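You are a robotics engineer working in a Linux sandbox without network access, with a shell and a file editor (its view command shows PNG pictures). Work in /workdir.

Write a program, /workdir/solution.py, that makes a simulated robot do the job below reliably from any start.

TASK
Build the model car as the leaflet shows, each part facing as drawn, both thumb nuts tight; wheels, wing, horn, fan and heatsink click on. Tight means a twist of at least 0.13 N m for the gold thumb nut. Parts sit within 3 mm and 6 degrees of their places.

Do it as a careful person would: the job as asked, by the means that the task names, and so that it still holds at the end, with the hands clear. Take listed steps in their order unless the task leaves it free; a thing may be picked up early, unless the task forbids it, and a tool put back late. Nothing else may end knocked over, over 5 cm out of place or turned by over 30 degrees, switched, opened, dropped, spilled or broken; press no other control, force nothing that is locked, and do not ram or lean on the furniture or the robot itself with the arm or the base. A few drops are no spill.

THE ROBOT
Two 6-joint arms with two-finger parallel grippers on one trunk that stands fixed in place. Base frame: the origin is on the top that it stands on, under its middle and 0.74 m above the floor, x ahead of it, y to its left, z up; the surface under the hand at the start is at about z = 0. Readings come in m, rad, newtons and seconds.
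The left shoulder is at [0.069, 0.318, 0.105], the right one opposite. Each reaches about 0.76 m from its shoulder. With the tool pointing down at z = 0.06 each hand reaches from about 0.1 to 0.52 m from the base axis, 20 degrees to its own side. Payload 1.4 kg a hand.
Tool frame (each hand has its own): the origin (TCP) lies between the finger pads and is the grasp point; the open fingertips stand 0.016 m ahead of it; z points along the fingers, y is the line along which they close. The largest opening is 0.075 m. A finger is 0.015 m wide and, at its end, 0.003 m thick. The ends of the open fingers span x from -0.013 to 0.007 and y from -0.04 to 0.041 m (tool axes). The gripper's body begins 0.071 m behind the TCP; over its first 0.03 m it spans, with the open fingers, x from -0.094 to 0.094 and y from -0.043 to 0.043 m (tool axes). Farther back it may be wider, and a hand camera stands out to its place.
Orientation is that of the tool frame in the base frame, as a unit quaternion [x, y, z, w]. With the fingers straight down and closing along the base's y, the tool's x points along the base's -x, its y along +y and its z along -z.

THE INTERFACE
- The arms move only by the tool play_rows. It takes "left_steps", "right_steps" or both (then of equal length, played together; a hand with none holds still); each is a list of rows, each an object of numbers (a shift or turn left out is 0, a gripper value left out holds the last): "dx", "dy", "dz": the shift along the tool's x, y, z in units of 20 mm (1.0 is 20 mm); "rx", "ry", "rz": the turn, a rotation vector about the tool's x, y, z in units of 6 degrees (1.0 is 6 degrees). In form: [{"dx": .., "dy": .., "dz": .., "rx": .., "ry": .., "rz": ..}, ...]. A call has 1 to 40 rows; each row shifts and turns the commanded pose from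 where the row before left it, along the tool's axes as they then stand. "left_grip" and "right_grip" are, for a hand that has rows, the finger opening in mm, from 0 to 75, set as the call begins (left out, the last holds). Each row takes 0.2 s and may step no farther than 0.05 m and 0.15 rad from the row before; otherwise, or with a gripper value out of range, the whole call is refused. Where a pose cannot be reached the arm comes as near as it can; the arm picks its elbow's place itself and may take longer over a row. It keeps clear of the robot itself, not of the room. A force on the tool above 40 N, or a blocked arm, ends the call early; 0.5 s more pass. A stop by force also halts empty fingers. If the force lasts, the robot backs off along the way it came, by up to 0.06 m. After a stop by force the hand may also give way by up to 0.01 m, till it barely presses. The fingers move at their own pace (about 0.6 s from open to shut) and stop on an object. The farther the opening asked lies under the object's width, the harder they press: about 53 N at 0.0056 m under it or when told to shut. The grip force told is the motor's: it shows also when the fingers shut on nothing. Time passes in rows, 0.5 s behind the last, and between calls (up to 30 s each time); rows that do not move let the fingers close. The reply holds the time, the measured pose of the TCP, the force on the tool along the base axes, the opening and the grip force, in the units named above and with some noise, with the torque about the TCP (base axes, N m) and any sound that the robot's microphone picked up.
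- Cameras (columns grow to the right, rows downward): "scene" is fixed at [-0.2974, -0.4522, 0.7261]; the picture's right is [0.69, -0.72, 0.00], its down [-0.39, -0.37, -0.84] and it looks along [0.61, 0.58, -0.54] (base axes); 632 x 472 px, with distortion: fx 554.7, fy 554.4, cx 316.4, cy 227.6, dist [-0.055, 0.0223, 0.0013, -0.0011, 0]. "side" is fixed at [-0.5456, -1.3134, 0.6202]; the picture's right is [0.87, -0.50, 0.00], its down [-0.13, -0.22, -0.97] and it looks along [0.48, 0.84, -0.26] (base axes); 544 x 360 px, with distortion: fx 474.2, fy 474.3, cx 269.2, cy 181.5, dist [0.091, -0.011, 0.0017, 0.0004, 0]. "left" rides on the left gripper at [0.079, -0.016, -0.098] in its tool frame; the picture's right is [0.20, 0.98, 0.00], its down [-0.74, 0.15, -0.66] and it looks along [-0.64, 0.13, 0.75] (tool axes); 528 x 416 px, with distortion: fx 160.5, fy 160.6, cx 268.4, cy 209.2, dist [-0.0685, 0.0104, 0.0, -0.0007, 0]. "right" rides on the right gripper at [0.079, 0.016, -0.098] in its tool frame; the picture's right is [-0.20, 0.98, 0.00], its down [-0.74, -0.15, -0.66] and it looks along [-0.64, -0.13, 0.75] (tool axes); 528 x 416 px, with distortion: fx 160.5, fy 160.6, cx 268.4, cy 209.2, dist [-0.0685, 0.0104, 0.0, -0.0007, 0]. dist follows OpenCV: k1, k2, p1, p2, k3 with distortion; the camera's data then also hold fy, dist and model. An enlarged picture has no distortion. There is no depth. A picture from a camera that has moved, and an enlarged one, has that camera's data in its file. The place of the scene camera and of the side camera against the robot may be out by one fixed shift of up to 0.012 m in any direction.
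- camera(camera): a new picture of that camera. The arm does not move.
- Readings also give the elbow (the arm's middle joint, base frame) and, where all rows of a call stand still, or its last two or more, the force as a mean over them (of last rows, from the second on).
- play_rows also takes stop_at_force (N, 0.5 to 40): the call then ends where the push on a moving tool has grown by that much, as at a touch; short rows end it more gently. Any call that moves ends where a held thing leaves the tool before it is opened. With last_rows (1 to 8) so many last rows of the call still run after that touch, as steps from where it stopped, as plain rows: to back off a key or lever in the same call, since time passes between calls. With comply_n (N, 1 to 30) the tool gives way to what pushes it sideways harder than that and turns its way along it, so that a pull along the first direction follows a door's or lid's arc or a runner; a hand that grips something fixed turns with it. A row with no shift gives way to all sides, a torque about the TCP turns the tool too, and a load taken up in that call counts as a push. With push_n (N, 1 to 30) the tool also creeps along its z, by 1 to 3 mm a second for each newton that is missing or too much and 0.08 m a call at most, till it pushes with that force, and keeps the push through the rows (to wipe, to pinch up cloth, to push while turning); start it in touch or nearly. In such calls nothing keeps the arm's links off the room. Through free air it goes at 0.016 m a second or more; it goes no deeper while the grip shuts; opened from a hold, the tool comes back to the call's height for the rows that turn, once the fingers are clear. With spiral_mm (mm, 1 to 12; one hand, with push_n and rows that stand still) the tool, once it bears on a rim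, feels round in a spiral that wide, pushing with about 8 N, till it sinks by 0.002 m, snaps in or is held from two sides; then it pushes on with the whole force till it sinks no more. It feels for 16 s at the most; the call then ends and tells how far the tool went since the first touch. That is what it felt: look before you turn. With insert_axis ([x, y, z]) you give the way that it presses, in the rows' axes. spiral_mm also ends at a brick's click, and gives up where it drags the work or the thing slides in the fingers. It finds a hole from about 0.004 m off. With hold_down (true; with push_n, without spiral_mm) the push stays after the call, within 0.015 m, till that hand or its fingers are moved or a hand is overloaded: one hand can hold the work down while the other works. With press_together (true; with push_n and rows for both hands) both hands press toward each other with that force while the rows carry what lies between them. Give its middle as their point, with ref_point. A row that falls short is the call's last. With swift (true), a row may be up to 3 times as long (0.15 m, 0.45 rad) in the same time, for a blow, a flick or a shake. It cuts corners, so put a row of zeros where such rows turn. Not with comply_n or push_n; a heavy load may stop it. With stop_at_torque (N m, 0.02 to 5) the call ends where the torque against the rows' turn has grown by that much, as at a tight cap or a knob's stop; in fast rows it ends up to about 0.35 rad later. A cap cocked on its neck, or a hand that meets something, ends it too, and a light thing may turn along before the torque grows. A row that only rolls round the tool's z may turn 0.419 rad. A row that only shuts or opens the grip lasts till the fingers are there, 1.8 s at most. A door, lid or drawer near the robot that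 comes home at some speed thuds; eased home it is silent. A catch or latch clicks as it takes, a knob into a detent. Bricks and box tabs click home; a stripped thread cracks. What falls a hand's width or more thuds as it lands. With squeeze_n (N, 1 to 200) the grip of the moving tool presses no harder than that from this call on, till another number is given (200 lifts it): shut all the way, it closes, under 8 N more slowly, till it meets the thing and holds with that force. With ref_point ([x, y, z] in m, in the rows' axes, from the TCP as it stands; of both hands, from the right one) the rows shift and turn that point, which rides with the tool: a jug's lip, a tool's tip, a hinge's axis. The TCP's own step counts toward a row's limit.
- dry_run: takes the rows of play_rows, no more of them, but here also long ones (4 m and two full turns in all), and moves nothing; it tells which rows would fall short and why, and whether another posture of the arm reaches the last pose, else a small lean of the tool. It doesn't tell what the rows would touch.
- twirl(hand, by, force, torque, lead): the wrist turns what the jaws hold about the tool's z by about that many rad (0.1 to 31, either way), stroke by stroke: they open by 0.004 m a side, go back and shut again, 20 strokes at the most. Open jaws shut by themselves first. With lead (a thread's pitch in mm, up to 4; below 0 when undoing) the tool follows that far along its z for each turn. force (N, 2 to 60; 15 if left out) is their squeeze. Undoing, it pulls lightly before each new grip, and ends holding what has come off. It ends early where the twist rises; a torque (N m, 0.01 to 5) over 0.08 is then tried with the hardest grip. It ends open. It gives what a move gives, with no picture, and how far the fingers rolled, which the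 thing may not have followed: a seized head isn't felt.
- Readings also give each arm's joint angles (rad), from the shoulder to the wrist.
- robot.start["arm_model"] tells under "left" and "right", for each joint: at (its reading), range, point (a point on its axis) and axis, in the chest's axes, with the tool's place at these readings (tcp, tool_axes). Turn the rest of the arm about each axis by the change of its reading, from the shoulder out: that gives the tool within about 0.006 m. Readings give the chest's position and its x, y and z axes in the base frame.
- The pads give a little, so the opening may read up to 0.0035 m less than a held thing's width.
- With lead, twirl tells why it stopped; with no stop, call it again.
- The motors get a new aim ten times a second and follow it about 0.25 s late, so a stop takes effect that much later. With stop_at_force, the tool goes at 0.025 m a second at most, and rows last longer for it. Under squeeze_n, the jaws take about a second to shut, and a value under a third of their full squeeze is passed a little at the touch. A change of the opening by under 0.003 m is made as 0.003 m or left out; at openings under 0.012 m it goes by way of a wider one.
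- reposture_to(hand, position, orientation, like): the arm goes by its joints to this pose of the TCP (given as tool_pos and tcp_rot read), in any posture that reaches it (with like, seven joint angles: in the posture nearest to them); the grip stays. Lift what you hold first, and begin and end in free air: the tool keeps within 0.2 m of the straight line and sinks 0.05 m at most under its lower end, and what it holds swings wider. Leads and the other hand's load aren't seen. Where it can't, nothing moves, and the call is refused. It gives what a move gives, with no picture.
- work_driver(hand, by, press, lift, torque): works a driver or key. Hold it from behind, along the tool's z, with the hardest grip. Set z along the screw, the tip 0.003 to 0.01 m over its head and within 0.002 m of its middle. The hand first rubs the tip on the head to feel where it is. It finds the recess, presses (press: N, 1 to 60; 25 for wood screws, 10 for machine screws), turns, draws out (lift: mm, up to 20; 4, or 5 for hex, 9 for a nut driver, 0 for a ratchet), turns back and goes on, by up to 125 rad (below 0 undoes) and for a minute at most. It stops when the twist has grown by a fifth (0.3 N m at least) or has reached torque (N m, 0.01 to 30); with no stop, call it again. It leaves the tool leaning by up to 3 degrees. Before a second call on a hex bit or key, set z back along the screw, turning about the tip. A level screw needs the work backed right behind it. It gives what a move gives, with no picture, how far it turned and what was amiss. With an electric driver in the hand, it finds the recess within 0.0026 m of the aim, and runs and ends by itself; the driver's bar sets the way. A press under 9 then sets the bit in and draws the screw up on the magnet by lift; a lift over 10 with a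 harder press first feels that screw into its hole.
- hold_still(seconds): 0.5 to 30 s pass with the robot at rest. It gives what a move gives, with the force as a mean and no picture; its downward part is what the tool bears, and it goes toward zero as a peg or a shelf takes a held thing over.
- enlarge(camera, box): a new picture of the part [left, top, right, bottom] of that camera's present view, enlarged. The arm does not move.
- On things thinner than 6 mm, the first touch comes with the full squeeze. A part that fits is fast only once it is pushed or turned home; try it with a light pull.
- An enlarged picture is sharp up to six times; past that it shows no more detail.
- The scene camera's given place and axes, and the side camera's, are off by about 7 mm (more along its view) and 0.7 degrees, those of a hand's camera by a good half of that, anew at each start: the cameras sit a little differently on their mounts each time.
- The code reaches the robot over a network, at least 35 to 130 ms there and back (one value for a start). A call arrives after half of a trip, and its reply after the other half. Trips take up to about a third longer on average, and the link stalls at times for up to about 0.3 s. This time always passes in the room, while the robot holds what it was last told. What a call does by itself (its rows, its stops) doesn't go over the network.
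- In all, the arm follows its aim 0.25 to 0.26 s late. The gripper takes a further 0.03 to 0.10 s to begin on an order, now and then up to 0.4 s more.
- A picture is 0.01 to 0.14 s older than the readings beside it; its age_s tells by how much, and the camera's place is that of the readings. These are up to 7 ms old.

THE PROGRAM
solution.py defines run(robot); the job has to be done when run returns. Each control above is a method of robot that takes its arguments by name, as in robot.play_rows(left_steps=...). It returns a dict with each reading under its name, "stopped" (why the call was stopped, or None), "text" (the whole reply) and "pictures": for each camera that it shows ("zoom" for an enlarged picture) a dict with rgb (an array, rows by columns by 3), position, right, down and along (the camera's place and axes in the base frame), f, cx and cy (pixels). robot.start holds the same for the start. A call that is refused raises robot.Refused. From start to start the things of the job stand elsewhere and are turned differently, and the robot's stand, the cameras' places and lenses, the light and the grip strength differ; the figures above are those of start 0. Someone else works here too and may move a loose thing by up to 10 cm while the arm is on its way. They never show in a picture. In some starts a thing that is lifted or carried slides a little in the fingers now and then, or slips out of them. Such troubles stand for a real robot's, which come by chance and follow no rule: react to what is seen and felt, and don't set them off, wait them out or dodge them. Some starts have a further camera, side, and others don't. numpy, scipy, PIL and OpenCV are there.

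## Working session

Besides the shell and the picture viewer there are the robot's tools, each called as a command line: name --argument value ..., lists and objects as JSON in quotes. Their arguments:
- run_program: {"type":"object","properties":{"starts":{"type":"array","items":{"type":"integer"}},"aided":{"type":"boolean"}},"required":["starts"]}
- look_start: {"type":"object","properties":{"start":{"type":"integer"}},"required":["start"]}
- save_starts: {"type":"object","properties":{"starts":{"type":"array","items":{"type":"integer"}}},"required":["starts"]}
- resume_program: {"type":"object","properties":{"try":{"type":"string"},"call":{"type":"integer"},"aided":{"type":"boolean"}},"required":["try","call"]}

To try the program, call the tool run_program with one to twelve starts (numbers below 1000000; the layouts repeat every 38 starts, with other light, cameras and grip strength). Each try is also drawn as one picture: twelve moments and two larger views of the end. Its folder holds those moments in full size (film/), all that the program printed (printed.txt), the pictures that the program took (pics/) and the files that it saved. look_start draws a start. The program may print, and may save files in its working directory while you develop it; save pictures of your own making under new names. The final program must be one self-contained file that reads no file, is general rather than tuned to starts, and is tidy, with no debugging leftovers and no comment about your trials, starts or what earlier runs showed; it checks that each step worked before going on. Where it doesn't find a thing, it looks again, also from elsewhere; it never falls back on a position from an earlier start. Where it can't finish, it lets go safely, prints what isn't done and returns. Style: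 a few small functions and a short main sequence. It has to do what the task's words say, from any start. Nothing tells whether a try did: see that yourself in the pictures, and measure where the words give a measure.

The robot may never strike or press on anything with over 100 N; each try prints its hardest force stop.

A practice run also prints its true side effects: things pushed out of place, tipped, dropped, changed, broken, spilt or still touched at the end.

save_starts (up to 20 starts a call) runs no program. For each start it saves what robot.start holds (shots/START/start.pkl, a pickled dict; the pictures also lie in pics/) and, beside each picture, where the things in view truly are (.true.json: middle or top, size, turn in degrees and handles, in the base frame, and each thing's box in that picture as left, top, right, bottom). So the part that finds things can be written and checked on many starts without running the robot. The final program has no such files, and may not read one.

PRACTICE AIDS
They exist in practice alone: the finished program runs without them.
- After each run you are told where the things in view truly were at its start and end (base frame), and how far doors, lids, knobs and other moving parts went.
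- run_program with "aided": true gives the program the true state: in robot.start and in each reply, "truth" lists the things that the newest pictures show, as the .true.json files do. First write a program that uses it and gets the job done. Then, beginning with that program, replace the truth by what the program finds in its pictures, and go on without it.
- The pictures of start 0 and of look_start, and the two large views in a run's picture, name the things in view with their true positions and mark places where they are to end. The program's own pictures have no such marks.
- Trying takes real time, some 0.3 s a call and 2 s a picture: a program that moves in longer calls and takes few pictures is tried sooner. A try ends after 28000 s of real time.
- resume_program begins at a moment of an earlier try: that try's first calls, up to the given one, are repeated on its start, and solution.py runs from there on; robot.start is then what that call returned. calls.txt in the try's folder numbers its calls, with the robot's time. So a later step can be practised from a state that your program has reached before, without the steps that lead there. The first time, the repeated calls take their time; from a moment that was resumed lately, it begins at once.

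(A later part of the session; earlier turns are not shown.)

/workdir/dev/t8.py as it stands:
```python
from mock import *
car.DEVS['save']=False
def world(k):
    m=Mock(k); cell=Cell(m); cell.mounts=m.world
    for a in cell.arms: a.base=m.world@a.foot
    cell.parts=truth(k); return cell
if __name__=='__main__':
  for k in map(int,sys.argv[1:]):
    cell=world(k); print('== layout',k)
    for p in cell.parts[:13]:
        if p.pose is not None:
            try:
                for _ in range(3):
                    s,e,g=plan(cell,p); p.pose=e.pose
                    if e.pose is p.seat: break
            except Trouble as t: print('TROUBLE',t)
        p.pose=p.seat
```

```bash
cd /workdir; cat dev/src/30_models.py dev/src/70_survey.py
```

```text
# ---------------------------------------------------------------- the kit and the bench
# The world frame lies on the bench under the middle of the chassis: x away from the robot, y to the car's front.

PAINTS = dict(any=(np.nan,) * 3, skip=(np.nan,) * 3, table=(170, 170, 170), deck=(62, 62, 66), black=(45, 45, 48),
              rim=(135, 137, 145), blue=(25, 90, 165), steel=(np.nan,) * 3, rotor=(np.nan,) * 3, wood=(160, 120, 70), white=(185, 182, 172),
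              red=(165, 35, 42), yellow=(205, 165, 40), green=(50, 130, 70), orange=(205, 100, 48), gold=(165, 125, 45),
              purple=(110, 45, 150), lime=(160, 185, 45), foam=(70, 70, 76))
DECK, FRONT, REAR, AXLE, STAND_END = 33.0, 112.0, -155.0, 54.0, -87.0
HERE, UP = np.eye(4), np.array([0, 0, 1.0])


def chassis():
    half = [(40, -198), (57.5, -92), (57.5, 91.5), (42, 182)]
    solids = prism(np.r_[half, np.array(half[::-1]) * (-1, 1)], DECK - 2.5, DECK, "deck")
    for bay in (-28, -7, 48, 96), (31, -42, 36, 42), (31, 14, 28, 38), (31, 68, 22, 42), (2, -126, 42, 32):
        solids += rim(*bay, np.add([(0, 0), (0, 5.6), (2.3, 8), (2.3, 0)], (0, DECK)), "rim")
    for y in 52, -66:
        solids += rod(-28, y, 4.8, DECK, DECK + 23.8, "blue") + rod(-28, y, 2.5, DECK + 23.8, DECK + 38.6, "steel")
    solids += rod(46, -82, 5.7, DECK, DECK + 16.1, "black") + hole(46, -82, 2.75, DECK + 16.1)
    solids += mirrored(rod(30, 160, 6.9, DECK, DECK + 14, "black") + hole(30, 160, 3.75, DECK + 14))
    solids += mirrored(rod(25, -188, 5.3, DECK, DECK + 62, "black") + rod(25, -188, 2.9, DECK + 62, DECK + 70.2, "black"))
    for y in FRONT, REAR:
        solids += mirrored(box(50, y, 6, 15, DECK, DECK + 28, "blue") + across(
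            y, AXLE, rod(0, 0, 5.85, 53, 64, "blue") + rod(0, 0, 7.25, 64, 69.7, "steel") + rod(0, 0, 3, 69.7, 85, "steel")))
    solids += across(REAR, AXLE, rod(0, 0, 21.5, -39, -33, "white") + rod(0, 0, 3.4, -47, 47, "steel"))
    solids += mirrored(prism(np.array([(9, 95.9), (47, 99.9), (47, 102.1), (9, 98.1)]), DECK + 8.4, DECK + 10.6, "skip"))
    solids += box(0, FRONT, 94, 11.5, DECK + 10, DECK + 13.4, "black") + box(0, -0.5, 131.3, 174.5, 0, DECK - 3.5, "wood")
    return solids + mirrored(box(62, 70, 8, 30, DECK - 3.5, DECK + 3, "skip") + box(62, -70, 8, 30, DECK - 3.5, DECK + 3, "skip"))


def racks():
    solids = box(90, -326, 150, 135, 0, 4, "wood") + box(-145, 0, 28, 120, 0, 2, "wood")
    solids += [solid for x in (50, 130) for y in (-271, -311, -340, -380) for solid in box(x, y, 28, 5, 4, 12, "white")]
    return solids + box(-145, 35, 27, 8, 2, 10, "white") + box(-145, -35, 27, 8, 2, 10, "white")


def surroundings():
    """Room that the hands keep out of: the leaflet, the walls, the corner with the mug, and the neighbouring job."""
    leaflet = along_x([(-210, 0), (205, 0), (205, 1), (-210, 1)], 156, 353, "any")[0].corners
    ridge = leaflet + (0, 0, 267) + np.where(leaflet[:, :1] < 200, (131, 0, 0), 0)
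    return ([Solid(leaflet[[0, 1, 5, 4]], ridge[[0, 1, 5, 4]], "any")] + box(403, 0, 100, 2400, 0, 900, "any")
            + box(0, 560, 1400, 100, 0, 900, "any") + rod(265, 420, 42, 0, 102, "any") + box(265, 365, 40, 45, 10, 92, "any")
            + rod(292, -422, 36, 0, 205, "any") + box(-20, -600, 200, 160, 0, 12, "any")
            + box(-10, -850, 230, 380, 0, 90, "any") + box(240, -850, 240, 440, 0, 330, "any"))


TABLE, CHASSIS = Body(box(-50, -300, 820, 1640, -30, -0.01, "table")), Body(chassis())
RACKS, ROOM = Body(racks()), Body(surroundings())
ROD_RACK = Body(box(85, 310, 60, 150, 0, 5, "wood") + [solid for y in (260, 310, 360) for solid in rod(85, y, 8, 5, 22, "wood")])


class Part:
    """A part of the kit. Its own frame lies in its underside; it goes home along that frame's -z.

    seat: its pose on the car. folds: in how many turns about z it looks the same. grips: (point, closing axis, width).
    entry: how far from its seat it first meets the car. fastening: "click", "thread" or none.
    tints: the colours that give it away. slot: its pose in a rack, if it has one."""

    def __init__(self, name, solids, seat, folds, grips, entry, fastening, tints, slot=None, drop=0, lean=180, caught=None):
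        self.name, self.body, self.seat, self.entry, self.fastening = name, Body(solids), seat, entry, fastening
        self.caught, self.thin = caught or entry - min(4, entry / 3), self.body.high[0] < 7
        self.tints, self.slot, self.drop, self.folds = tints.split(), slot, drop, turn("z", np.arange(folds) * 2 * np.pi / folds)
        self.pose, self.lost_at, self.skin = slot, None, self.body.skin(9)
        self.placed = self.fast = self.fitted = False
        self.body.name = name  #DEV
        grasps = []
        for (point, axis, width), flip, pitch, depth in itertools.product(grips, (0, np.pi), rad(np.arange(0, 360, 12)), (6, 10, 13)):
            frame = turn("z", np.pi / 2) if axis == "x" else HERE if axis == "y" else turn("x", np.arctan2(axis[2], axis[1]))
            frame = frame @ turn("y", pitch) @ turn("z", flip)
            if flip == 0 or folds % 2 or any(point[:2]):
                awkward = (np.arccos(-frame[2, 2]) / 0.8) ** 2 + (depth - 6) ** 2 / 30 + norm(point[:2]) / 15
                grasps.append((shift(*point) @ frame @ shift(3 - 0.4 * depth, 0, -depth), width, awkward))
        grasps, widths, awkward = (np.array(column) for column in zip(*grasps))
        fits = clearance([(self.body, HERE)], carry(grasps, hand_at(widths + 3)), HAND_BALLS[:, 3]).min(1) > 0
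        self.grasps, self.widths, self.awkward = grasps[fits], widths[fits], awkward[fits]
        self.final = -self.grasps[:, 2, 2] > np.cos(rad(lean + 1))

    @property
    def middle(self):
        return carry(self.pose, [self.body.middle])[0]

    def lose(self, place):
        self.pose, self.lost_at, self.placed = None, place, False


def heatsink():
    def arch(y):
        return np.sqrt(19.6 ** 2 - y ** 2) - 11.4

    fins = [solid for y in np.arange(-3.5, 4) * 3.98 for solid in box(0, y, 30, 1.4, arch(y) - 1, 17, "blue")]
    ys = np.linspace(-14.6, 14.6, 5)
    return fins + [solid for a, b in zip(ys, ys[1:]) for solid in along_x(
        [(a, arch(a) - 1.5), (b, arch(b) - 1.5), (b, arch(b)), (a, arch(a))], -15, 15, "blue")]


def kit():
    """The parts in the leaflet's order."""
    servo = filleted(1, box(0, 0, 20, 40, 0, 28, "black")) + box(0, 0, 20.3, 40.3, 8.5, 20, "red") + rod(0, 10, 3, 28, 34, "gold")
    controller = filleted(1.2, box(0, 0, 34, 40, 0, 20, "green")) + rim(0, 0, 29, 29, [(0, 20), (0, 22), (2.4, 24), (2.4, 20)], "green")
    motor = box(0, 0, 40, 30, 0, 14, "black") + across(0, 26, rod(0, 0, 18, -25, 25, "steel") + rod(0, 0, 16, 25, 27.5, "black")
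                                                       + rod(0, 0, 1.5, -34, -25, "steel") + rod(0, 0, 8, -41, -34, "gold"))
    battery = filleted(2, box(0, 0, 46, 94, 0, 24, "orange")) + box(0, 0, 37, 86.5, 24, 24.1, "black")
    corner = np.array([(14, 12), (12, 14), (-12, 14), (-14, 12)])
    fan = prism(np.r_[corner, -corner], 0, 12, "black") + hole(0, 0, 12.35, 12, "rotor")
    horn = rod(0, 0, 8, 0, 11, "purple") + hole(0, 0, 3.4, 11)
    horn += prism(np.array([(-24, -2.4), (-6, -4.4), (-6, 4.4), (-24, 2.4)]), 7.8, 11, "purple")
    side = np.array([(62, -18.5), (62, 6), (41, 17.3), (21, 23.3)])
    bumper = prism(np.r_[side, [(0, 25.2)], side[::-1] * (-1, 1)], 0, 15, "foam") + mirrored(hole(30, 0, 7.5, 15))
    end = 8.5 * np.c_[np.cos(np.linspace(0, np.pi, 7)), np.sin(np.linspace(0, np.pi, 7))] + (0, 60.5)
    strap = prism(np.r_[end, -end], 0, 4, "red") + hole(0, 59, 2.9, 4) + hole(0, -59, 2.9, 4)
    nut = rod(0, 0, 6.5, 0, 4.7, "gold") + rod(0, 0, 11, 4.7, 14, "gold") + hole(0, 0, 3, 14)
    wing = box(0, 1.7, 140.6, 37.6, 0, 2.5, "lime") + along_x([(-17, 0), (-18.2, 2.8), (-26.2, 14.4), (-27.8, 13.2)], -70.3, 70.3, "lime")
    wing += mirrored(along_x([(-26.8, 0), (20.4, 0), (20.4, 8), (-1.3, 21.5), (-28.5, 21.5)], 70.3, 72.5, "lime") + hole(25, 0, 3.25, 2.5))
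    aerial = rod(0, 0, 2.2, 0, 105.5, "orange") + rod(0, 0, 3, 105.5, 112, "black")
    post = rod(0, 0, 3.42, 0, 70, "blue") + rod(0, 0, 6.45, 47.4, 50.2, "blue")
    wheel = rod(0, 0, 28.6, 0, 2, "black", 29) + rod(0, 0, 29, 2, 23, "black") + rod(0, 0, 29, 23, 25, "black", 28.6)
    wheel += hole(0, 0, 22.15, 0, "white") + hole(0, 0, 22.15, 25, "white")
    parts = [
        Part("servo", servo, shift(31, 68, DECK), 1, [((0, 0, 19), "x", 20), ((0, 0, 19), "y", 40)], 8, "", "dark red"),
        Part("receiver", filleted(1.5, box(0, 0, 26, 36, 0, 17, "yellow")), shift(31, 14, DECK), 2,
             [((0, 0, 12.5), "x", 26), ((0, 0, 12.5), "y", 36)], 8, "", "yellow", drop=2),
        Part("speed controller", controller, shift(31, -42, DECK), 2, [((0, 0, 15), "x", 34), ((0, 0, 15), "y", 40)], 8, "", "green"),
        Part("motor", motor, shift(2, -126, DECK), 1, [((0, 0, 26), "y", 36), ((0, 0, 32), "x", 52.5)], 8, "", "grey yellow dark"),
        Part("battery", battery, shift(-28, -7, DECK), 2, [((0, y, 15), "x", 46) for y in (0, 14, 30)], 8, "", "orange"),
        Part("fan", fan, shift(31, -42, DECK + 20), 4, [((0, 0, 10), "x", 28)], 4, "click", "dark orange"),
        Part("horn", horn, shift(31, 78, DECK + 28), 1, [((0, 0, 7), "y", 16)], 6, "click", "purple"),
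        Part("heatsink", heatsink(), shift(2, -126, DECK + 37.3), 2, [((0, 0, 11), "x", 30), ((0, 0, 10), "y", 29.2)], 7, "click", "blue"),
        Part("bumper", bumper, shift(0, 160, DECK), 1, [((0, 3.3, 8), "y", 43.7)], 14, "", "grey"),
        Part("strap", strap, shift(-28, -7, DECK + 24), 2, [((0, y, 3), "x", 17) for y in (0, 56)], 15, "", "red", shift(-145, 0, 10), 4)]
    parts += [Part("thumb nut", nut, shift(-28, y, DECK + 27.4), 24, [((0, 0, 9.5), "y", 22)], 11, "thread", "yellow", lean=0) for y in (52, -66)]
    parts += [Part("wing", wing, shift(0, -188, DECK + 62), 1, [((0, -22.8, 9), (0, 4, 3), 2.2), ((71.4, -10, 13), "x", 2.2), ((-71.4, -10, 13), "x", 2.2)],
                   8, "poke", "lime"),
              Part("aerial", aerial, shift(46, -82, DECK), 24, [((0, 0, z), "y", 4.4) for z in (50, 70, 90)], 16, "", "orange",
                   shift(85, 260, 5))]
    parts += [Part("body post", post, shift(x, 160, DECK), 24, [((0, 0, z), "y", 6.9) for z in (35, 62)], 14, "", "blue",
                   shift(85, y, 5)) for x, y in ((30, 310), (-30, 360))]
    for out, x in (-1, 50), (1, 130):
        facing = turn("y", out * np.pi / 2)
        parts += [Part("wheel", wheel, shift(out * 65.3, y, AXLE) @ facing, 24, [((24, 0, 12.5), (0, 0, 1), 25)], 15, "pinch", "dark",
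                       shift(x - out * 12.5, slot, 34) @ facing, 5, caught=7.5) for y, slot in ((FRONT, -291), (REAR, -360))]
    return parts


# ---------------------------------------------------------------- finding the parts

HUES = dict(red=(338, 368), orange=(8, 30), yellow=(30, 58), lime=(56, 90), green=(90, 175), blue=(190, 245), purple=(252, 320))
TINTS = dict(black="dark", foam="grey", gold="yellow", rotor="orange", **{name: name for name in HUES})
MARKS = dict(rotor=0.08)  # paints that have their tint only in some share of them
NEAR, FAR = np.array([-385, -520, -50]), np.array([345, 510, 200])  # corners of the stretch of bench to be searched
SIGHT = 330


def tints(rgb):
    """Which of these colours, given as shares of the bench's own, have each tint."""
    hue, saturation, value = np.moveaxis(cv2.cvtColor(rgb.astype(np.float32).reshape(1, -1, 3), cv2.COLOR_RGB2HSV)[0], -1, 0)
    strong = (saturation > 0.38) & (value > 0.12)
    masks = {name: strong & ((hue - low) % 360 < high - low) for name, (low, high) in HUES.items()}
    masks["dark"], masks["grey"] = (value < 0.42) & (saturation < 0.45), (value < 0.62) & (saturation < 0.35)
    return {name: mask.reshape(rgb.shape[:-1]) for name, mask in masks.items()}


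def bare_bench(picture, scene):
    """Where a picture should show nothing but the bench. Notes the colour that the bench has there."""
    grid = np.mgrid[1:picture.size[1]:4, 1:picture.size[0]:4][::-1].transpose(1, 2, 0)
    bare = (cast(scene, picture.pose[:3, 3], picture.rays(grid))[1] == "table").reshape(grid.shape[:2])
    bare = cv2.erode(cv2.resize(bare.astype(np.uint8), tuple(picture.size), interpolation=cv2.INTER_NEAREST), np.ones((5, 5))) > 0
    colours = picture.rgb[bare] if bare.sum() > 500 else picture.rgb.reshape(-1, 3)
    picture.white = np.median(colours[colours.sum(1) >= np.median(colours.sum(1))], 0)
    return bare


def suspects(picture, scene):
    """Sharp blots of colour on the bench that nothing known accounts for: their tint and their place in the picture."""
    bare, found = bare_bench(picture, scene), []
    steep = cv2.morphologyEx(logarithm(picture.tones()), cv2.MORPH_GRADIENT, np.ones((3, 3))).max(2) > 0.2
    for tint, mask in tints(picture.rgb / picture.white).items():
        mask = cv2.morphologyEx((mask & bare & (steep | (tint != "grey"))).astype(np.uint8), cv2.MORPH_CLOSE, np.ones((5, 5) if tint == "grey" else (3, 3)))
        _, _, stats, middles = cv2.connectedComponentsWithStats(mask)
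        for area, pixel in zip(stats[1:, cv2.CC_STAT_AREA], middles[1:]):
            point = picture.on_level(pixel, 8)
            far = norm(point - picture.pose[:3, 3])
            size = area * (far / picture.focal[0]) ** 2
            if far < SIGHT and picture.inside(pixel, 10) and not outside(point, NEAR, FAR)[0] and area > 5 and size > (20 if tint in HUES else 120):
                found.append((tint, pixel))
    return sorted(found, key=lambda suspect: suspect[0] not in HUES)


def likeness(picture, part, pose, others):
    """How well a picture has a part's colours where they should be; less if little of the part is in view."""
    corners = picture.pixels(carry(pose, part.body.corners))
    grid = np.stack(np.meshgrid(*np.linspace(corners.min(0), corners.max(0), 36).T), -1).reshape(-1, 2)
    eye, rays = picture.pose[:3, 3], picture.rays(grid)
    reach, paints, _ = cast([(part.body, pose)], eye, rays)
    shown = picture.inside(grid) & (reach < cast(others, eye, rays)[0])
    if shown.sum() < 20:
        return 0.0
    masks = tints(sample(picture.rgb, grid[shown][None])[0] / picture.white)
    paints = paints[shown]
    proper = {paint: masks[TINTS[paint]][paints == paint] for paint in TINTS if (paints == paint).sum() > 8}
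    least = min((hits.mean() / MARKS.get(paint, 0.3) for paint, hits in proper.items() if len(hits) > 0.07 * len(paints)), default=1)
    plain = np.concatenate([hits for paint, hits in proper.items() if paint not in MARKS] + [[0.5]])
    return plain.mean() * min(1, least) * min(1, 1.5 * shown.sum() / np.isfinite(reach).sum())


def recognise(picture, part, point, radius, others, bonus=0.0):
    """The likeliest pose of a part that lies near a point of the bench, and how well it matches."""
    yaws = np.arange(0, 359 / len(part.folds), 360 / (24 if part.body.radius < 45 else 48))
    poses = shift(*point[:2]) @ turn("z", rad(yaws)) @ shift(*-part.body.middle[:2])
    best = 0.0, None
    for _, guess in search(picture, part.body, poses, radius, others)[:4]:
        pose, _, share = fit(picture, part.body, guess, spread(4, 4, 1.2, 0.3, 0.3, 8), others, (3, 2, 1), 6)
        best = max(best, (share * likeness(picture, part, pose, others), pose), key=lambda entry: entry[0])
    return best[0] + bonus, best[1]


def examine(cell, arm):
    """Looks closely at whatever the hand's camera shows that could be a missing part. Gives the picture, and the places
    that are worth another look."""
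    wide, leads = arm.picture(), []
    show("wide", wide)  #DEV
    for tint, pixel in suspects(wide, cell.view(arm)):
        parts = {part.name: part for part in cell.parts if part.pose is None and tint in part.tints}.values()
        others, point = cell.view(arm), wide.on_level(pixel, 8)[0]
        if not parts or cast(others, wide.pose[:3, 3], wide.rays(pixel))[1][0] != "table":
            continue
        picture = arm.picture(point, 20 + 1.2 * max(part.body.radius for part in parts))
        bare_bench(picture, others)
        results = [(*recognise(picture, part, wide.on_level(pixel, part.body.middle[2])[0], 14 + 0.4 * part.body.radius, others), part)
                   for part in parts]
        match, pose, part = max(results, key=lambda result: result[0])
        log("  suspect", tint, point, [(r[2].name, round(float(r[0]), 2)) for r in results], step_of(pose) * DEG if match else ""); show(f"{tint}_{part.name}_{match:.2f}", picture, part.body if match else None, pose, others)  #DEV
        if match > 0.33:
            part.pose = pose
        elif match > 0.15 or tint in HUES:
            leads.append(point)
    return wide, leads


def survey(cell, wanted, near=None):
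    """Looks over the bench, first near a point if one is given, till the wanted parts are found."""
    points = np.array([(x, y, 8.0) for x in range(NEAR[0], FAR[0], 20) for y in range(NEAR[1], FAR[1], 20)])
    points = points[clearance([(CHASSIS, HERE), (RACKS, HERE), (ROD_RACK, HERE), (ROOM, HERE), *cell.robot_body()], points, 0) > 2]
    worth = np.where(outside(points, CHASSIS.low, CHASSIS.high) < 30, 3.0, 1.0)
    if near is not None:
        worth *= 1 + 30 * np.exp(-norm(points - near, axis=1) / 80)
    for _ in range(45):
        if all(part.pose is not None for part in wanted):
            return
        targets = cell.random.choice(len(points), 400, p=worth / worth.sum())
        views = [(seen.sum() * (1 if arm is cell.busy else 0.7), arm, q) for arm in cell.arms
                 for q, seen in cell.viewpoints(arm, points[targets], (120, SIGHT / 1.3), 42, 20)]
        _, arm, q = max(views, key=lambda view: view[0])
        try:
            cell.travel(arm, q, 75, [layer(42)])
        except Trouble:
            continue
        wide, leads = examine(cell, arm)
        seen = visible(wide, points, cell.view(arm), SIGHT - 10)
        log("view", arm.name, seen.sum(), worth[seen].sum() / worth.sum(), (worth > 0.9).sum(), [part.name for part in wanted if part.pose is None])  #DEV
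        worth[seen] *= 0.03
        for lead in leads:
            worth[norm(points - lead, axis=1) < 25] *= 12
    if any(part.pose is None for part in wanted[:1]):
        raise Impasse(f"the {wanted[0].name} is nowhere to be seen")
```

```bash
cd /workdir; cat dev/src/50_arm.py; cat dev/t12.py dev/t10.py
```

```text
# ---------------------------------------------------------------- the arms

FINGER = [(16, -1, 7, -0.2, 2.9), (-7.2, -24.5, 6, 0.3, 7.1), (-55.6, -69, 7.8, 3.9, 25.3)]  # z, x from, x to, y from, y to
PALM = box(-44, 0, 104, 118, -86, -56, "skip") + rod(-44, 0, 32, -185, -86, "skip")
WRIST_BALLS = np.array([(-65, 0, 0, 46), (0, 0, -20, 42), (-40, 0, -60, 46), (0, 0, -74, 48)])
FORE_BALLS = np.array([(0, 0, 0, 55), (-35, 0, 45, 55), (-25, 0, 100, 48), (-15, 0, 150, 45), (-8, 0, 200, 45)])
UPPER_BALLS = np.array([(0, 0, 150, 45), (0, 0, 210, 48)])
HOME = np.array([0, -0.6, 1.3, 1.15, 0, 0])
FLAWS = np.r_[25, 20, 10, rad([0.6, 1, 1.5]), 1.5, 1, 2.5, rad([0.5] * 3), rad([0.7, 0.7, 4, 0.8, 2.5]), rad([0.3, 0.2, 0.3, 0.3])]
BASE, HAND, OFFSETS, SAGGING = slice(0, 6), slice(6, 12), slice(12, 17), slice(17, 21)
STIFFNESS = np.array([80, 80, 80, 10, 10, 10])  # N m/rad
DRAG = np.array([2, 6, 4.5, 5, 3.5, 3]) / 1000  # how far friction keeps each joint behind its command
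SAG, PLAY, JITTER = rad([0.45, 0.05, 0.3, -0.4]), rad(0.12), spread(0.3, 0.3, 0.3, 0.08, 0.08, 0.08)


def fingers(opening, paint="skip"):
    rings = [np.array([(x0, y0, z), (x1, y0, z), (x1, y1, z), (x0, y1, z)]) + (0, opening / 2, 0) for z, x0, x1, y0, y1 in FINGER]
    return [Solid(a * (1, side, 1), b * (1, side, 1), paint) for a, b in zip(rings, rings[1:]) for side in (1, -1)]


def hand_balls():
    """Balls that fill the hand: x, y, z, radius, and how each follows the opening."""
    balls = []
    for z in 14.4, 10, 4, -3, -12, -23, -36, -50:
        x0, x1, y0, y1 = (np.interp(-z, -np.array(FINGER)[:, 0], np.array(FINGER)[:, k]) for k in range(1, 5))
        radius = (y1 - y0) / 2
        for x in np.linspace(x0 + radius, x1 - radius, 2 + int((x1 - x0) / (3 * radius + 3))):
            balls += [(x, side * (y0 + radius), z, radius + 0.03 * (14 - z), side / 2) for side in (1, -1)]
    balls += [(x, y, -74, 18, 0) for x in (-83, -57, -32, -7) for y in (-32, 0, 32)]
    balls += [(-44, 0, z, 35, 0) for z in (-105, -140)] + [(83, 0, -103, 22, 0), (50, 0, -118, 19, 0), (15, 0, -118, 19, 0)]
    return np.array(balls)


HAND_BALLS = hand_balls()


def hand_at(opening, balls=HAND_BALLS):
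    return balls[:, :3] + np.multiply.outer(opening, np.outer(balls[:, 4], (0, 1, 0)))


def camera_pose(data):
    pose = shift(*1000 * np.asarray(data["position"]))
    pose[:3, :3] = Rotation.from_matrix(np.c_[data["right"], data["down"], data["along"]]).as_matrix()
    return pose


LIMBS = [Body(solids) for solids in (box(0, 0, 100, 100, -40, UPPER + 50, "skip"), box(-20, 0, 130, 100, -50, FORE + 45, "skip"),
                                     box(-30, 0, 160, 90, -120, 45, "skip"), PALM + fingers(20) + box(50, 0, 110, 70, -135, -80, "skip"))]


class Arm:
    """One arm. Its readings are off, so it keeps a model of its flaws that it learns from pictures of the chassis."""

    def __init__(self, robot, name):
        self.robot, self.name, self.sign = robot, name, np.array([-1, 1, 1, 1, -1, -1] if name == "left" else [1] * 6)
        axes = 1000 * (np.array(robot.start["arm_model"][name]["point"]) + robot.start["chest position"])
        self.foot = self.base = shift(*axes[0, :2], axes[1, 2])
        self.trim, self.holding, self.snapped, self.held = HERE, False, False, 0.0
        self.q, self.slack, self.load, self.grasp, self.shunned = np.zeros(6), 0.0, None, None, []
        self.take(robot.start)
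        self.command, self.opening = self.reading, self.width
        self.mount = inv(self.foot @ self.reading) @ camera_pose(robot.start["pictures"][name])
        self.lens = {key: value for key, value in robot.start["pictures"][name].items()}
        self.flaws, self.doubt, self.sightings = np.zeros(len(FLAWS)), np.diag(FLAWS ** 2), []
        self.belief = self.flaws, inv(self.doubt)
        self.balls = HAND_BALLS.copy()
        self.balls[-3:, 1] = self.mount[1, 3] * np.array([1, 0.6, 0.3])

    def take(self, reply):
        """Takes over the readings of a reply."""
        angles = (np.array(reply[self.name + "_joint angles"])[[0, 1, 3, 4, 5, 6]] - [0, 0, 0, 0, np.pi / 2, 0]) * self.sign
        self.reading = links(angles)[3]
        self.reading[:3, 3] = 1000 * np.array(reply[self.name + "_tool_pos"]) - self.foot[:3, 3]
        q = solve(self.reading)
        q = q if np.abs(q - angles).max() < 0.004 else angles
        self.slack, self.q = np.clip(self.slack - (q[0] - self.q[0]), -PLAY, PLAY), q
        self.reply, self.width = reply, 1000 * reply[self.name + "_width"]
        for sound in re.findall(r"\b(snap|pop)\b", reply.get("text", "")):
            self.snapped = sound == "snap"

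    # ---- where things truly are

    @staticmethod
    def errors(q, flaws):
        """True joint angles less their readings: fixed offsets, and the sag under the arm's weight."""
        upper, fore, wrist, tool = links(q)
        elbow, heel, hand = (norm(frame[..., :2, 3], axis=-1) for frame in (fore, wrist @ shift(z=-WRIST), tool @ shift(-44, 0, -90)))
        loads = np.stack([(hand + 0.8 * heel + 0.8 * elbow) / 1000, (hand + 0.8 * heel - 1.8 * elbow) / 500, (hand - heel) / 150,
                          np.sin(q[..., 4])], -1)
        return np.r_[0, flaws[OFFSETS]] + loads * (SAG + flaws[SAGGING]) @ np.eye(4, 6, 1)

    def frames(self, q, flaws=None):
        """The links and the tool in the world, at these readings."""
        flaws = self.flaws if flaws is None else flaws
        *frames, tool = (self.trim @ self.base @ motion(flaws[BASE]) @ frame for frame in links(q + self.errors(q, flaws)))
        return *frames, tool @ motion(flaws[HAND])

    def joints(self, tool):
        """The readings at which the tool is truly at these poses; NaN where it can't get."""
        true = solve(inv(self.trim @ self.base @ motion(self.flaws[BASE])) @ tool @ inv(motion(self.flaws[HAND])))
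        q = true - self.errors(true - np.r_[0, self.flaws[OFFSETS]], self.flaws)
        return np.where(((q > LOWEST + 0.01) & (q < HIGHEST - 0.01)).all(-1, keepdims=True), q, np.nan)

    @property
    def posture(self):
        return self.q + [self.slack, 0, 0, 0, 0, 0]

    @property
    def tool(self):
        return self.frames(self.posture)[3]

    def sensitivity(self, q):
        """How each flaw moves the camera, in the world's axes."""
        back = inv(self.frames(q)[3])
        return np.stack([step_of(self.frames(q, self.flaws + 1e-4 * probe)[3] @ back) / 1e-4 for probe in np.eye(len(FLAWS))], -1)

    def camera_doubt(self):
        slopes, to_world = self.sensitivity(self.posture), adjoint(self.tool @ self.mount)
        return slopes @ self.doubt @ slopes.T + to_world @ JITTER @ to_world.T

    def learn(self, camera, told):
        """Adds where a picture shows the camera to be, and fits the flaws to all such pictures."""
        self.trim, to_world = HERE, adjoint(camera)
        self.sightings.append((self.posture, camera, inv(inv(told + 1e-9 * np.eye(6)) + to_world @ JITTER @ to_world.T)))
        postures, cameras, trusts = (np.array(column) for column in zip(*self.sightings))
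        slopes, (believed, trust) = self.sensitivity(postures), self.belief
        for round_ in range(4):
            misses = step_of(cameras @ inv(self.frames(postures)[3] @ self.mount))
            weights = trusts / (1 + np.einsum("ni,nij,nj->n", misses, trusts, misses) / 12 * (round_ > 0))[:, None, None]
            weighted = slopes.swapaxes(1, 2) @ weights
            self.doubt = inv((weighted @ slopes).sum(0) + trust)
            self.flaws = self.flaws + self.doubt @ (np.einsum("nij,nj->i", weighted, misses) - trust @ (self.flaws - believed))
        self.trim = camera @ inv(self.tool @ self.mount)

    def allow_for_play(self):
        """Sums up the pictures so far, and allows that the chassis has since shifted on its stand."""
        into_base = adjoint(inv(self.base))
        self.doubt[BASE, BASE] += into_base @ spread(0.7, 1.2, 0, 0, 0, 0.25) @ into_base.T
        self.belief, self.sightings = (self.flaws, inv(self.doubt)), []

    def room(self, q, scene, opening, load=np.zeros((0, 3))):
        """How far each ball of the hand, of its load (points in the tool's frame) and of the arm stays from a scene."""
        upper, fore, wrist, tool = self.frames(q)
        groups = [(tool, hand_at(opening, self.balls), self.balls[:, 3]), (tool, load, np.full(load.shape[-2], 0.5))]
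        groups += [(frame, balls[:, :3], balls[:, 3]) for frame, balls in ((wrist, WRIST_BALLS), (fore, FORE_BALLS), (upper, UPPER_BALLS))]
        centres = np.concatenate([carry(frame, points) for frame, points, _ in groups], -2)
        radii, held = np.concatenate([radii for _, _, radii in groups]), len(self.balls) + load.shape[-2]
        room = clearance(scene, centres, radii)
        local = carry(inv(upper), centres[..., :held, :])
        local[..., 2] -= np.clip(local[..., 2], 0, UPPER)
        room[..., :held] = np.minimum(room[..., :held], norm(local, axis=-1) - radii[:held] - 28)
        return room

    def cargo(self):
        return carry(inv(self.grasp), self.load.skin) if self.load else np.zeros((0, 3))

    def bulk(self):
        """The arm where it rests while the other one works."""
        return zip(LIMBS, self.frames(self.q if self.holding else HOME))

    def hand(self):
        """What the hand hides from its own camera."""
        return Body(fingers(self.width) + PALM), self.tool

    # ---- moving

    def rows(self, poses):
        steps = step_of(inv(np.r_[[self.command], poses[:-1]]) @ poses) / np.repeat([20, rad(6)], 3)
        return {self.name + "_steps": [dict(zip(("dx", "dy", "dz", "rx", "ry", "rz"), map(float, step))) for step in steps]}

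    def allows(self, tool):
        """Whether the robot's own guard lets the hand come to a pose."""
        q = self.joints(tool)
        above = np.r_[q[0], HOME[1:]]
        postures = np.r_[np.linspace(self.q, above, 9)[1:], np.linspace(above, q, 9)[1:]]
        return "last pose" not in self.robot.dry_run(**self.rows(links(postures)[3]))["text"]

    def play(self, postures, grip=None, **options):
        """Plays rows through these readings. Tells whether they all ran."""
        poses = links(np.array(postures))[3] if len(postures) else self.command[None]
        if grip is not None:
            self.opening = options[self.name + "_grip"] = float(np.clip(grip, 0, 75))
        for chunk in np.array_split(poses, 1 + (len(poses) - 1) // 40):
            before = self.q  #DEV
            self.take(self.robot.play_rows(**self.rows(chunk), **options))
            self.command = chunk[-1]
            note_reply(self, options, before, chunk)  #DEV
            halted = self.reply["stopped"] or "out of reach" in self.reply["text"]
            if halted:
                self.command = self.reading
            if self.load and self.width < self.held / 2:
                part, self.load = self.load, None
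                part.lose(self.tool[:3, 3])
                raise Trouble(f"the {part.name} has slipped out of the fingers")
            if halted:
                return False
        return True

    def through(self, corners):
        """Postures, a row apart, that lead by the joints from the command through these corners."""
        postures, last = [], solve(self.command)
        for corner in corners:
            samples = links(np.linspace(last, corner, 11))[3]
            far, turned = gap(samples[:-1], samples[1:])
            count = 1 + int(10 * max(far.max() / 32, turned.max() / 7.5))
            postures += [*np.linspace(last, corner, count + 1)[1:], corner]
            last = corner
        return postures

    def swing(self, corners, grip=None):
        self.trim = HERE
        if not self.play(self.through(corners)[:-1], grip):
            raise Trouble(f"the {self.name} arm was stopped on its way")
        self.restate(self.command)

    def loaded(self, q, spot, force):
        """The command at which the soft joints, held at a posture, press a spot of the tool's frame with just that force."""
        points = carry(self.frames(q + np.eye(7, 6, -1) / 1000)[3], [spot])[:, 0]
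        return np.clip(q + (points[1:] - points[0]) @ force / STIFFNESS, LOWEST + 0.01, HIGHEST - 0.01)

    def bear(self, point, force):
        return self.play(self.through([self.loaded(self.q, carry(inv(self.tool), [point])[0], force)]))

    def restate(self, command):
        """Gives a pose close by outright: rows only add to the last command, and a push or a stop shifts that."""
        pose = self.foot @ command
        try:
            self.take(self.robot.reposture_to(hand=self.name, position=list(pose[:3, 3] / 1000), like=self.reply[self.name + "_joint angles"],
                                              orientation=list(Rotation.from_matrix(pose[:3, :3]).as_quat())))
            self.command = command
        except self.robot.Refused as refusal:
            log("  REFUSED", refusal)  #DEV
            self.command = self.reading

    def line(self, goal, pace):
        """Postures along a straight line to a pose of the tool."""
        start = self.tool
        far, turned = gap(start, goal)
        postures = self.joints(start @ motion(np.linspace(0, step_of(inv(start) @ goal), 2 + int(max(far / pace, turned / 4)))[1:]))
        if np.isnan(postures).any():
            raise Trouble(f"the {self.name} arm can't reach that far")
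        return postures

    def slide(self, goal, pace=10.0, **options):
        postures = self.line(goal, pace)
        return self.play(postures + DRAG * np.clip((postures[-1] - self.q) / 0.004, -1, 1), **options)

    def settle(self, goal, within=0.5, tries=8, free=(0, 0, 1)):
        """Nudges the command till the joints' friction has let the tool come to a pose; along one way it may be further off."""
        for _ in range(tries):
            miss = (self.tool - goal)[:3, 3]
            note_settle(self, goal)  #DEV
            if norm(miss - 0.6 * (miss @ free) * np.array(free)) < within and gap(self.tool, goal)[1] < 0.6 + within:
                return
            target = self.line(goal, 100)[-1]
            if not self.play([target + 0.7 * (solve(self.command) - target) + 0.7 * np.clip(target - self.posture, -0.02, 0.02)]):
                return

    def grip(self, opening, **options):
        self.play([], opening, **options)

    # ---- seeing

    def picture(self, point=None, radius=None):
        """A picture from the hand; with a point, an enlarged one of the ball round it."""
        camera = self.tool @ self.mount
        if point is None:
            return Picture(self.robot.camera(camera=self.name)["pictures"][self.name], camera)
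        wide = Picture(self.lens, camera)
        corners = wide.pixels(point + radius * unit(np.array(list(itertools.product((-1, 0, 1), repeat=3)))))
        zoom = np.clip((wide.size / np.ptp(corners, axis=0)).min(), 1.1, 5)
        corner = np.clip((corners.min(0) + corners.max(0) - wide.size / zoom) / 2, 0, wide.size - wide.size / zoom)
        frame = [int(value) for value in np.r_[corner, corner + wide.size / zoom]]
        return Picture(self.robot.enlarge(camera=self.name, box=frame)["pictures"]["zoom"], camera)

    def find_fingers(self):
        """Corrects the camera's place on the hand by where it sees the open fingers."""
        picture, body = self.picture(carry(self.tool, [(0, 0, -4)])[0], 42), Body(fingers(self.width, "black"))
        backdrop = (Body(box(0, 0, 2000, 2000, 200, 210, "table")), self.tool)
        guesses = [fit(picture, body, self.tool @ shift(*offset), spread(5, 5, 5, 0.03, 0.03, 0.03), [backdrop], (4, 2))[0]
                   for offset in np.r_[5 * np.eye(3), -5 * np.eye(3)]]
        pose, _, share = max((fit(picture, body, guess, spread(2, 2, 2, 0.2, 0.2, 0.2), [backdrop], (1, 1)) for guess in guesses),
                             key=lambda result: result[2])
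        log("fingers", self.name, share, step_of(inv(self.tool) @ pose) * DEG); show("fingers", picture, body, pose, [backdrop])  #DEV
        if share > 0.4:
            self.mount = inv(pose) @ picture.pose
        return share > 0.4


from t10 import *
import time
def L2(*a):
    if 'stroke' in a[0]: print('   ',*[np.round(x,0) if not isinstance(x,str) else x for x in a[2:]])
car.log=L2
H=sorted(set(hard())|{(0,'thumb nut'),(16,'motor')})
for k,name in H[int(sys.argv[1])::int(sys.argv[2])]:
  for nth in range(1+(name=='thumb nut')):
    cell=world(k); p=[q for q in cell.parts if q.name==name][nth]; strap=cell.parts[9]
    for q in cell.parts[:min(9,cell.parts.index(p))]: q.pose=q.seat
    if p.pose is None or not out_of_grasp(cell,p): continue
    t=time.time(); print(k,name,p.middle[:2].round())
    try:
        for n in range(3):
            s,e,g=plan_stroke(cell,p,strap); p.pose=shift(*-e.way[1]*(1-8/norm(e.way[1])))@p.pose
            if not out_of_grasp(cell,p): break
        else: print('    STILL')
    except Trouble as e: print('    FAIL')
    print('    t',round(time.time()-t))
from t8 import *
car.log=lambda *a:None
import re
names={id(TABLE):'TABLE',id(CHASSIS):'CHASSIS',id(RACKS):'RACKS',id(ROD_RACK):'ROD_RACK',id(ROOM):'ROOM',id(TRUNK):'TRUNK',id(FOOT):'FOOT'}
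def hard():
    k=None
    for l in open('/tmp/t8.txt'):
        if l.startswith('== layout'): k=int(l.split()[2])
        if l.startswith('TROUBLE'): yield k,re.search('takes the (.*) to',l)[1]
def setup(k,name,nth=0):
    cell=world(k); p=[q for q in cell.parts if q.name==name][nth]
    for q in cell.parts[:cell.parts.index(p)]: q.pose=q.seat
    return cell,p
if __name__=='__main__':
  for k,name in hard():
   for nth in range(1+(name=='thumb nut')):
    cell,p=setup(k,name,nth)
    if p.pose is None: continue
    a=cell.arms[0]; skin=carry(p.pose,p.skin); sc=cell.scene(a,p)[1:]
    near=sorted((round(clearance([e],skin,0,40.).min()),names.get(id(e[0]),getattr(e[0],'name','limb'))) for e in sc)[:2]
    ways=ways_out(cell,a,p,p.pose); c=[min([Stop(cell,a,p,p.pose,w,8).costs.min() for w in ways] or [-1]) for a in cell.arms]
    if nth+(name=='thumb nut') and min(c)<50: continue
    print(k,name[:8],p.middle[:2].round(),'feet',[round(norm(p.middle[:2]-a.base[:2,3])) for a in cell.arms],*[f'{n[:7]}:{d}' for d,n in near if d<40],'ways',len(ways),round(norm(ways[0][1][:2])) if ways else '',np.round(c,1))
```

```bash
cd /workdir; dev/full; cat dev/devrun.py | head -70; cat dev/src/45_dev.py
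```

```text
"""Dev harness: counts calls, saves and restores checkpoints."""
import sys, pickle, traceback, os
sys.path.insert(0,'/workdir/dev')
import car
from car import *
car.print=lambda *a:None
class Proxy:
    def __init__(s, robot): s._r=robot; s.start=robot.start; s.Refused=robot.Refused
    def __getattr__(s, k):
        if k.startswith('_'): raise AttributeError(k)
        f=getattr(s._r,k)
        def g(**a):
            DEVS['calls']+=1
            return f(**a)
        return g
    def __reduce__(s): return (type(None),())
def resume(robot, run, call):
    import glob
    f=glob.glob(f'/workdir/runs/{run}/ck{call:04d}_*.pkl')[0]
    cell=pickle.load(open(f,'rb')); cell.robot=Proxy(robot); DEVS['calls']=call
    refresh(cell)
    for a in cell.arms:
        a.robot=cell.robot; old=a.tool; a.take(robot.start)
    return cell
def guard(f,*a):
    try: return f(*a)
    except Exception: log('CRASH',traceback.format_exc())
def startno(): return int(os.getcwd().split('start')[-1].split('_')[0])
def compare(cell):
    from mock import truth
    T=truth(startno())
    for p in cell.parts:
        if p.slot is not None: continue
        c=[t for t in T if t.name==p.name and t.pose is not None]
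        if p.pose is None: log('CMP',p.name,'MISSING',[t.pose[:2,3] for t in c]); continue
        if not c: log('CMP',p.name,'no truth',p.pose[:3,3]); continue
        t=min(c,key=lambda t:norm(t.middle-p.middle)); log('CMP',p.name,p.middle-t.middle,gap(p.pose@p.folds,t.pose)[1].min())
def offline(run, tag):
    import glob
    f=sorted(glob.glob(f'/workdir/runs/*{run}*/ck*{tag}*.pkl'))[-1]; DEVS['save']=False
    cell=pickle.load(open(f,'rb')); refresh(cell); return cell
def refresh(cell):
    for a in cell.arms: a.__dict__.setdefault('shunned',[]); a.__dict__.setdefault('holding',False); a.__dict__.setdefault('snapped',False); cell.__dict__.setdefault('rod_rack',HERE); a.__dict__.setdefault('belief',(0*a.flaws,np.diag(FLAWS**-2)))
    for p,n in zip(cell.parts,kit()):
        for k,v in n.__dict__.items():
            if k not in p.__dict__ or k not in ('pose','fitted','home'): setattr(p,k,v)
def why(cell,arm,part,pose,way,slack=8,top=6,wanted=None):
    G=(pose@part.folds[:,None]@part.grasps); W=np.broadcast_to(part.widths,G.shape[:2]); m=np.ones(G.shape[:2],bool)&(True if wanted is None else wanted); G=G[m]; W=np.minimum(W[m]+slack,75)
    Q=np.array([arm.joints(shift(*o)@G) for o in along(np.array(way,float),12)]); ok=~np.isnan(Q[...,0]).any(0); print(arm.name,'reachable at 0:',(~np.isnan(Q[0,:,0])).sum(),'all way:',ok.sum(),'of',len(G))
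    if not ok.any(): return
    sc=cell.scene(arm,part); Q=Q[:,ok]; G=G[ok]; W=W[ok]; R=np.array([arm.room(q,sc,W) for q in Q]); nf=arm.balls[:,4].nonzero()[0].size; R[...,nf:]-=3; best=R.min((0,2))
    names={id(TABLE):'TABLE',id(CHASSIS):'CHASSIS',id(RACKS):'RACKS',id(ROD_RACK):'ROD_RACK',id(ROOM):'ROOM',id(TRUNK):'TRUNK',id(FOOT):'FOOT'}
    for i in np.argsort(-best)[:top]:
        k,b=np.unravel_index(R[:,i].argmin(),R[:,i].shape); r=[arm.room(Q[k,i],[e],W[i])[b] for e in sc]; e=sc[np.argmin(r)]
        print('  room',best[i].round(1),'tilt',np.degrees(np.arccos(-G[i,2,2])).round(),'step',k,'ball',b,'finger' if b<nf else arm.balls[b,:3] if b<len(arm.balls) else 'arm',('SELF' if arm.room(Q[k,i],[],W[i])[b]<=min(r) else names.get(id(e[0]),getattr(e[0],'name','other'))),np.degrees(Q[k,i]).round(),'own',arm.room(Q[0,i],[(part.body,pose)],W[i]).min().round(1))
def jac(q):
    T=links(q)[3]; J=np.zeros((6,6))
    for i in range(6):
        d=np.zeros(6); d[i]=1e-5; U=links(q+d)[3]
        J[:3,i]=(U-T)[:3,3]/1e-5/1000; J[3:,i]=Rotation.from_matrix(U[:3,:3]@T[:3,:3].T).as_rotvec()/1e-5
    return J
def tell(arm,tag=''):
    W=np.r_[arm.reply[arm.name+'_contact_force'],arm.reply[arm.name+'_ft_torque']]; e=solve(arm.command)-arm.q; tau=-jac(arm.q).T@W
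    log(tag,'W',W,'e',e*1000,'tau',tau,'K',np.round(tau/e),'tool',arm.tool[:3,3],arm.reply.get('heard'))
def full(robot,first=0,cell=None):
    if cell is None:
        cell=Cell(Proxy(robot)); get_bearings(cell); checkpoint(cell,'bearings')
        try: survey(cell,cell.parts)
        except Trouble as t: log('TROUBLE',t)
        compare(cell); checkpoint(cell,'survey')
import time, os, pickle  #DEV
np.set_printoptions(precision=2, suppress=True, linewidth=220)  #DEV
DEG, DEVS = np.array([1, 1, 1, 57.296, 57.296, 57.296]), dict(n=0, t=0, calls=0, file=None, save=True)  #DEV
def log(*a):  #DEV
    if DEVS["file"] is None: DEVS["file"] = open("log.txt", "w") if "runs" in os.getcwd() else __import__("sys").stdout  #DEV
    __import__("builtins").print(f"[{DEVS['calls']} t{DEVS['t']:.0f} c{time.process_time():.0f}]", *[round(float(x), 2) if isinstance(x, (float, np.floating)) else x for x in a], file=DEVS["file"], flush=True)  #DEV
def show(tag, picture, body=None, pose=None, others=(), more=()):  #DEV
    if not DEVS["save"]: return  #DEV
    im = (255 * (picture.rgb[..., ::-1] / 255.) ** .75).astype(np.uint8).copy()  #DEV
    for (b, p, ot), col in zip(([(body, pose, others)] if body else []) + list(more), [(0, 255, 0), (255, 0, 255), (0, 255, 255)] * 9):  #DEV
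        o = Outline(picture, b, p, ot, 4)  #DEV
        for u in o.pixels: im[int(round(u[1])), int(round(u[0]))] = col  #DEV
    DEVS["n"] += 1; name = f"v{DEVS['n']:03d}_{tag}".replace(" ", "_"); cv2.putText(im, name, (3, 12), 0, .42, (0, 255, 255), 1); cv2.imwrite(name + ".jpg", im, [1, 92])  #DEV
    pickle.dump(dict(png=cv2.imencode(".png", picture.rgb)[1], pose=picture.pose, lens=picture.lens, focal=picture.focal, centre=picture.centre, at=pose, extra=[(k if k else b, q) for b, q in others for k in [{id(TABLE): 'TABLE', id(CHASSIS): 'CHASSIS', id(RACKS): 'RACKS', id(ROD_RACK): 'ROD_RACK', id(ROOM): 'ROOM'}.get(id(b), getattr(b, 'name', None))]]), open(name + ".pkl", "wb"))  #DEV
def note_reply(arm, options, before=None, chunk=None):  #DEV
    if DEVS['save'] and before is not None: pickle.dump(dict(call=DEVS['calls'], arm=arm.name, before=before, cmd=solve(chunk), q=arm.q, options=options, load=arm.load and arm.load.name, force=arm.reply[arm.name + '_contact_force'], stopped=arm.reply['stopped']), open('trace.pkl', 'ab'))  #DEV
    r = arm.reply; DEVS["t"] = r["time_s"]  #DEV
    odd = [l for l in r["text"].split("\n") if l and not l.startswith(("left_", "right_", "time_s", "chest", "left joints", "right joints"))]  #DEV
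    if odd or r["stopped"]: log("  NOTE", arm.name, r["stopped"], odd, "F", r[arm.name + "_contact_force"])  #DEV
def note_settle(arm, goal):  #DEV
    if DEVS.get("settle"): log("    settle", (arm.tool - goal)[:3, 3], gap(arm.tool, goal)[1])  #DEV
def checkpoint(cell, tag):  #DEV
    if DEVS["save"]: pickle.dump(cell, open(f"ck{DEVS['calls']:04d}_{tag}.pkl".replace(" ", "_"), "wb"))  #DEV
```

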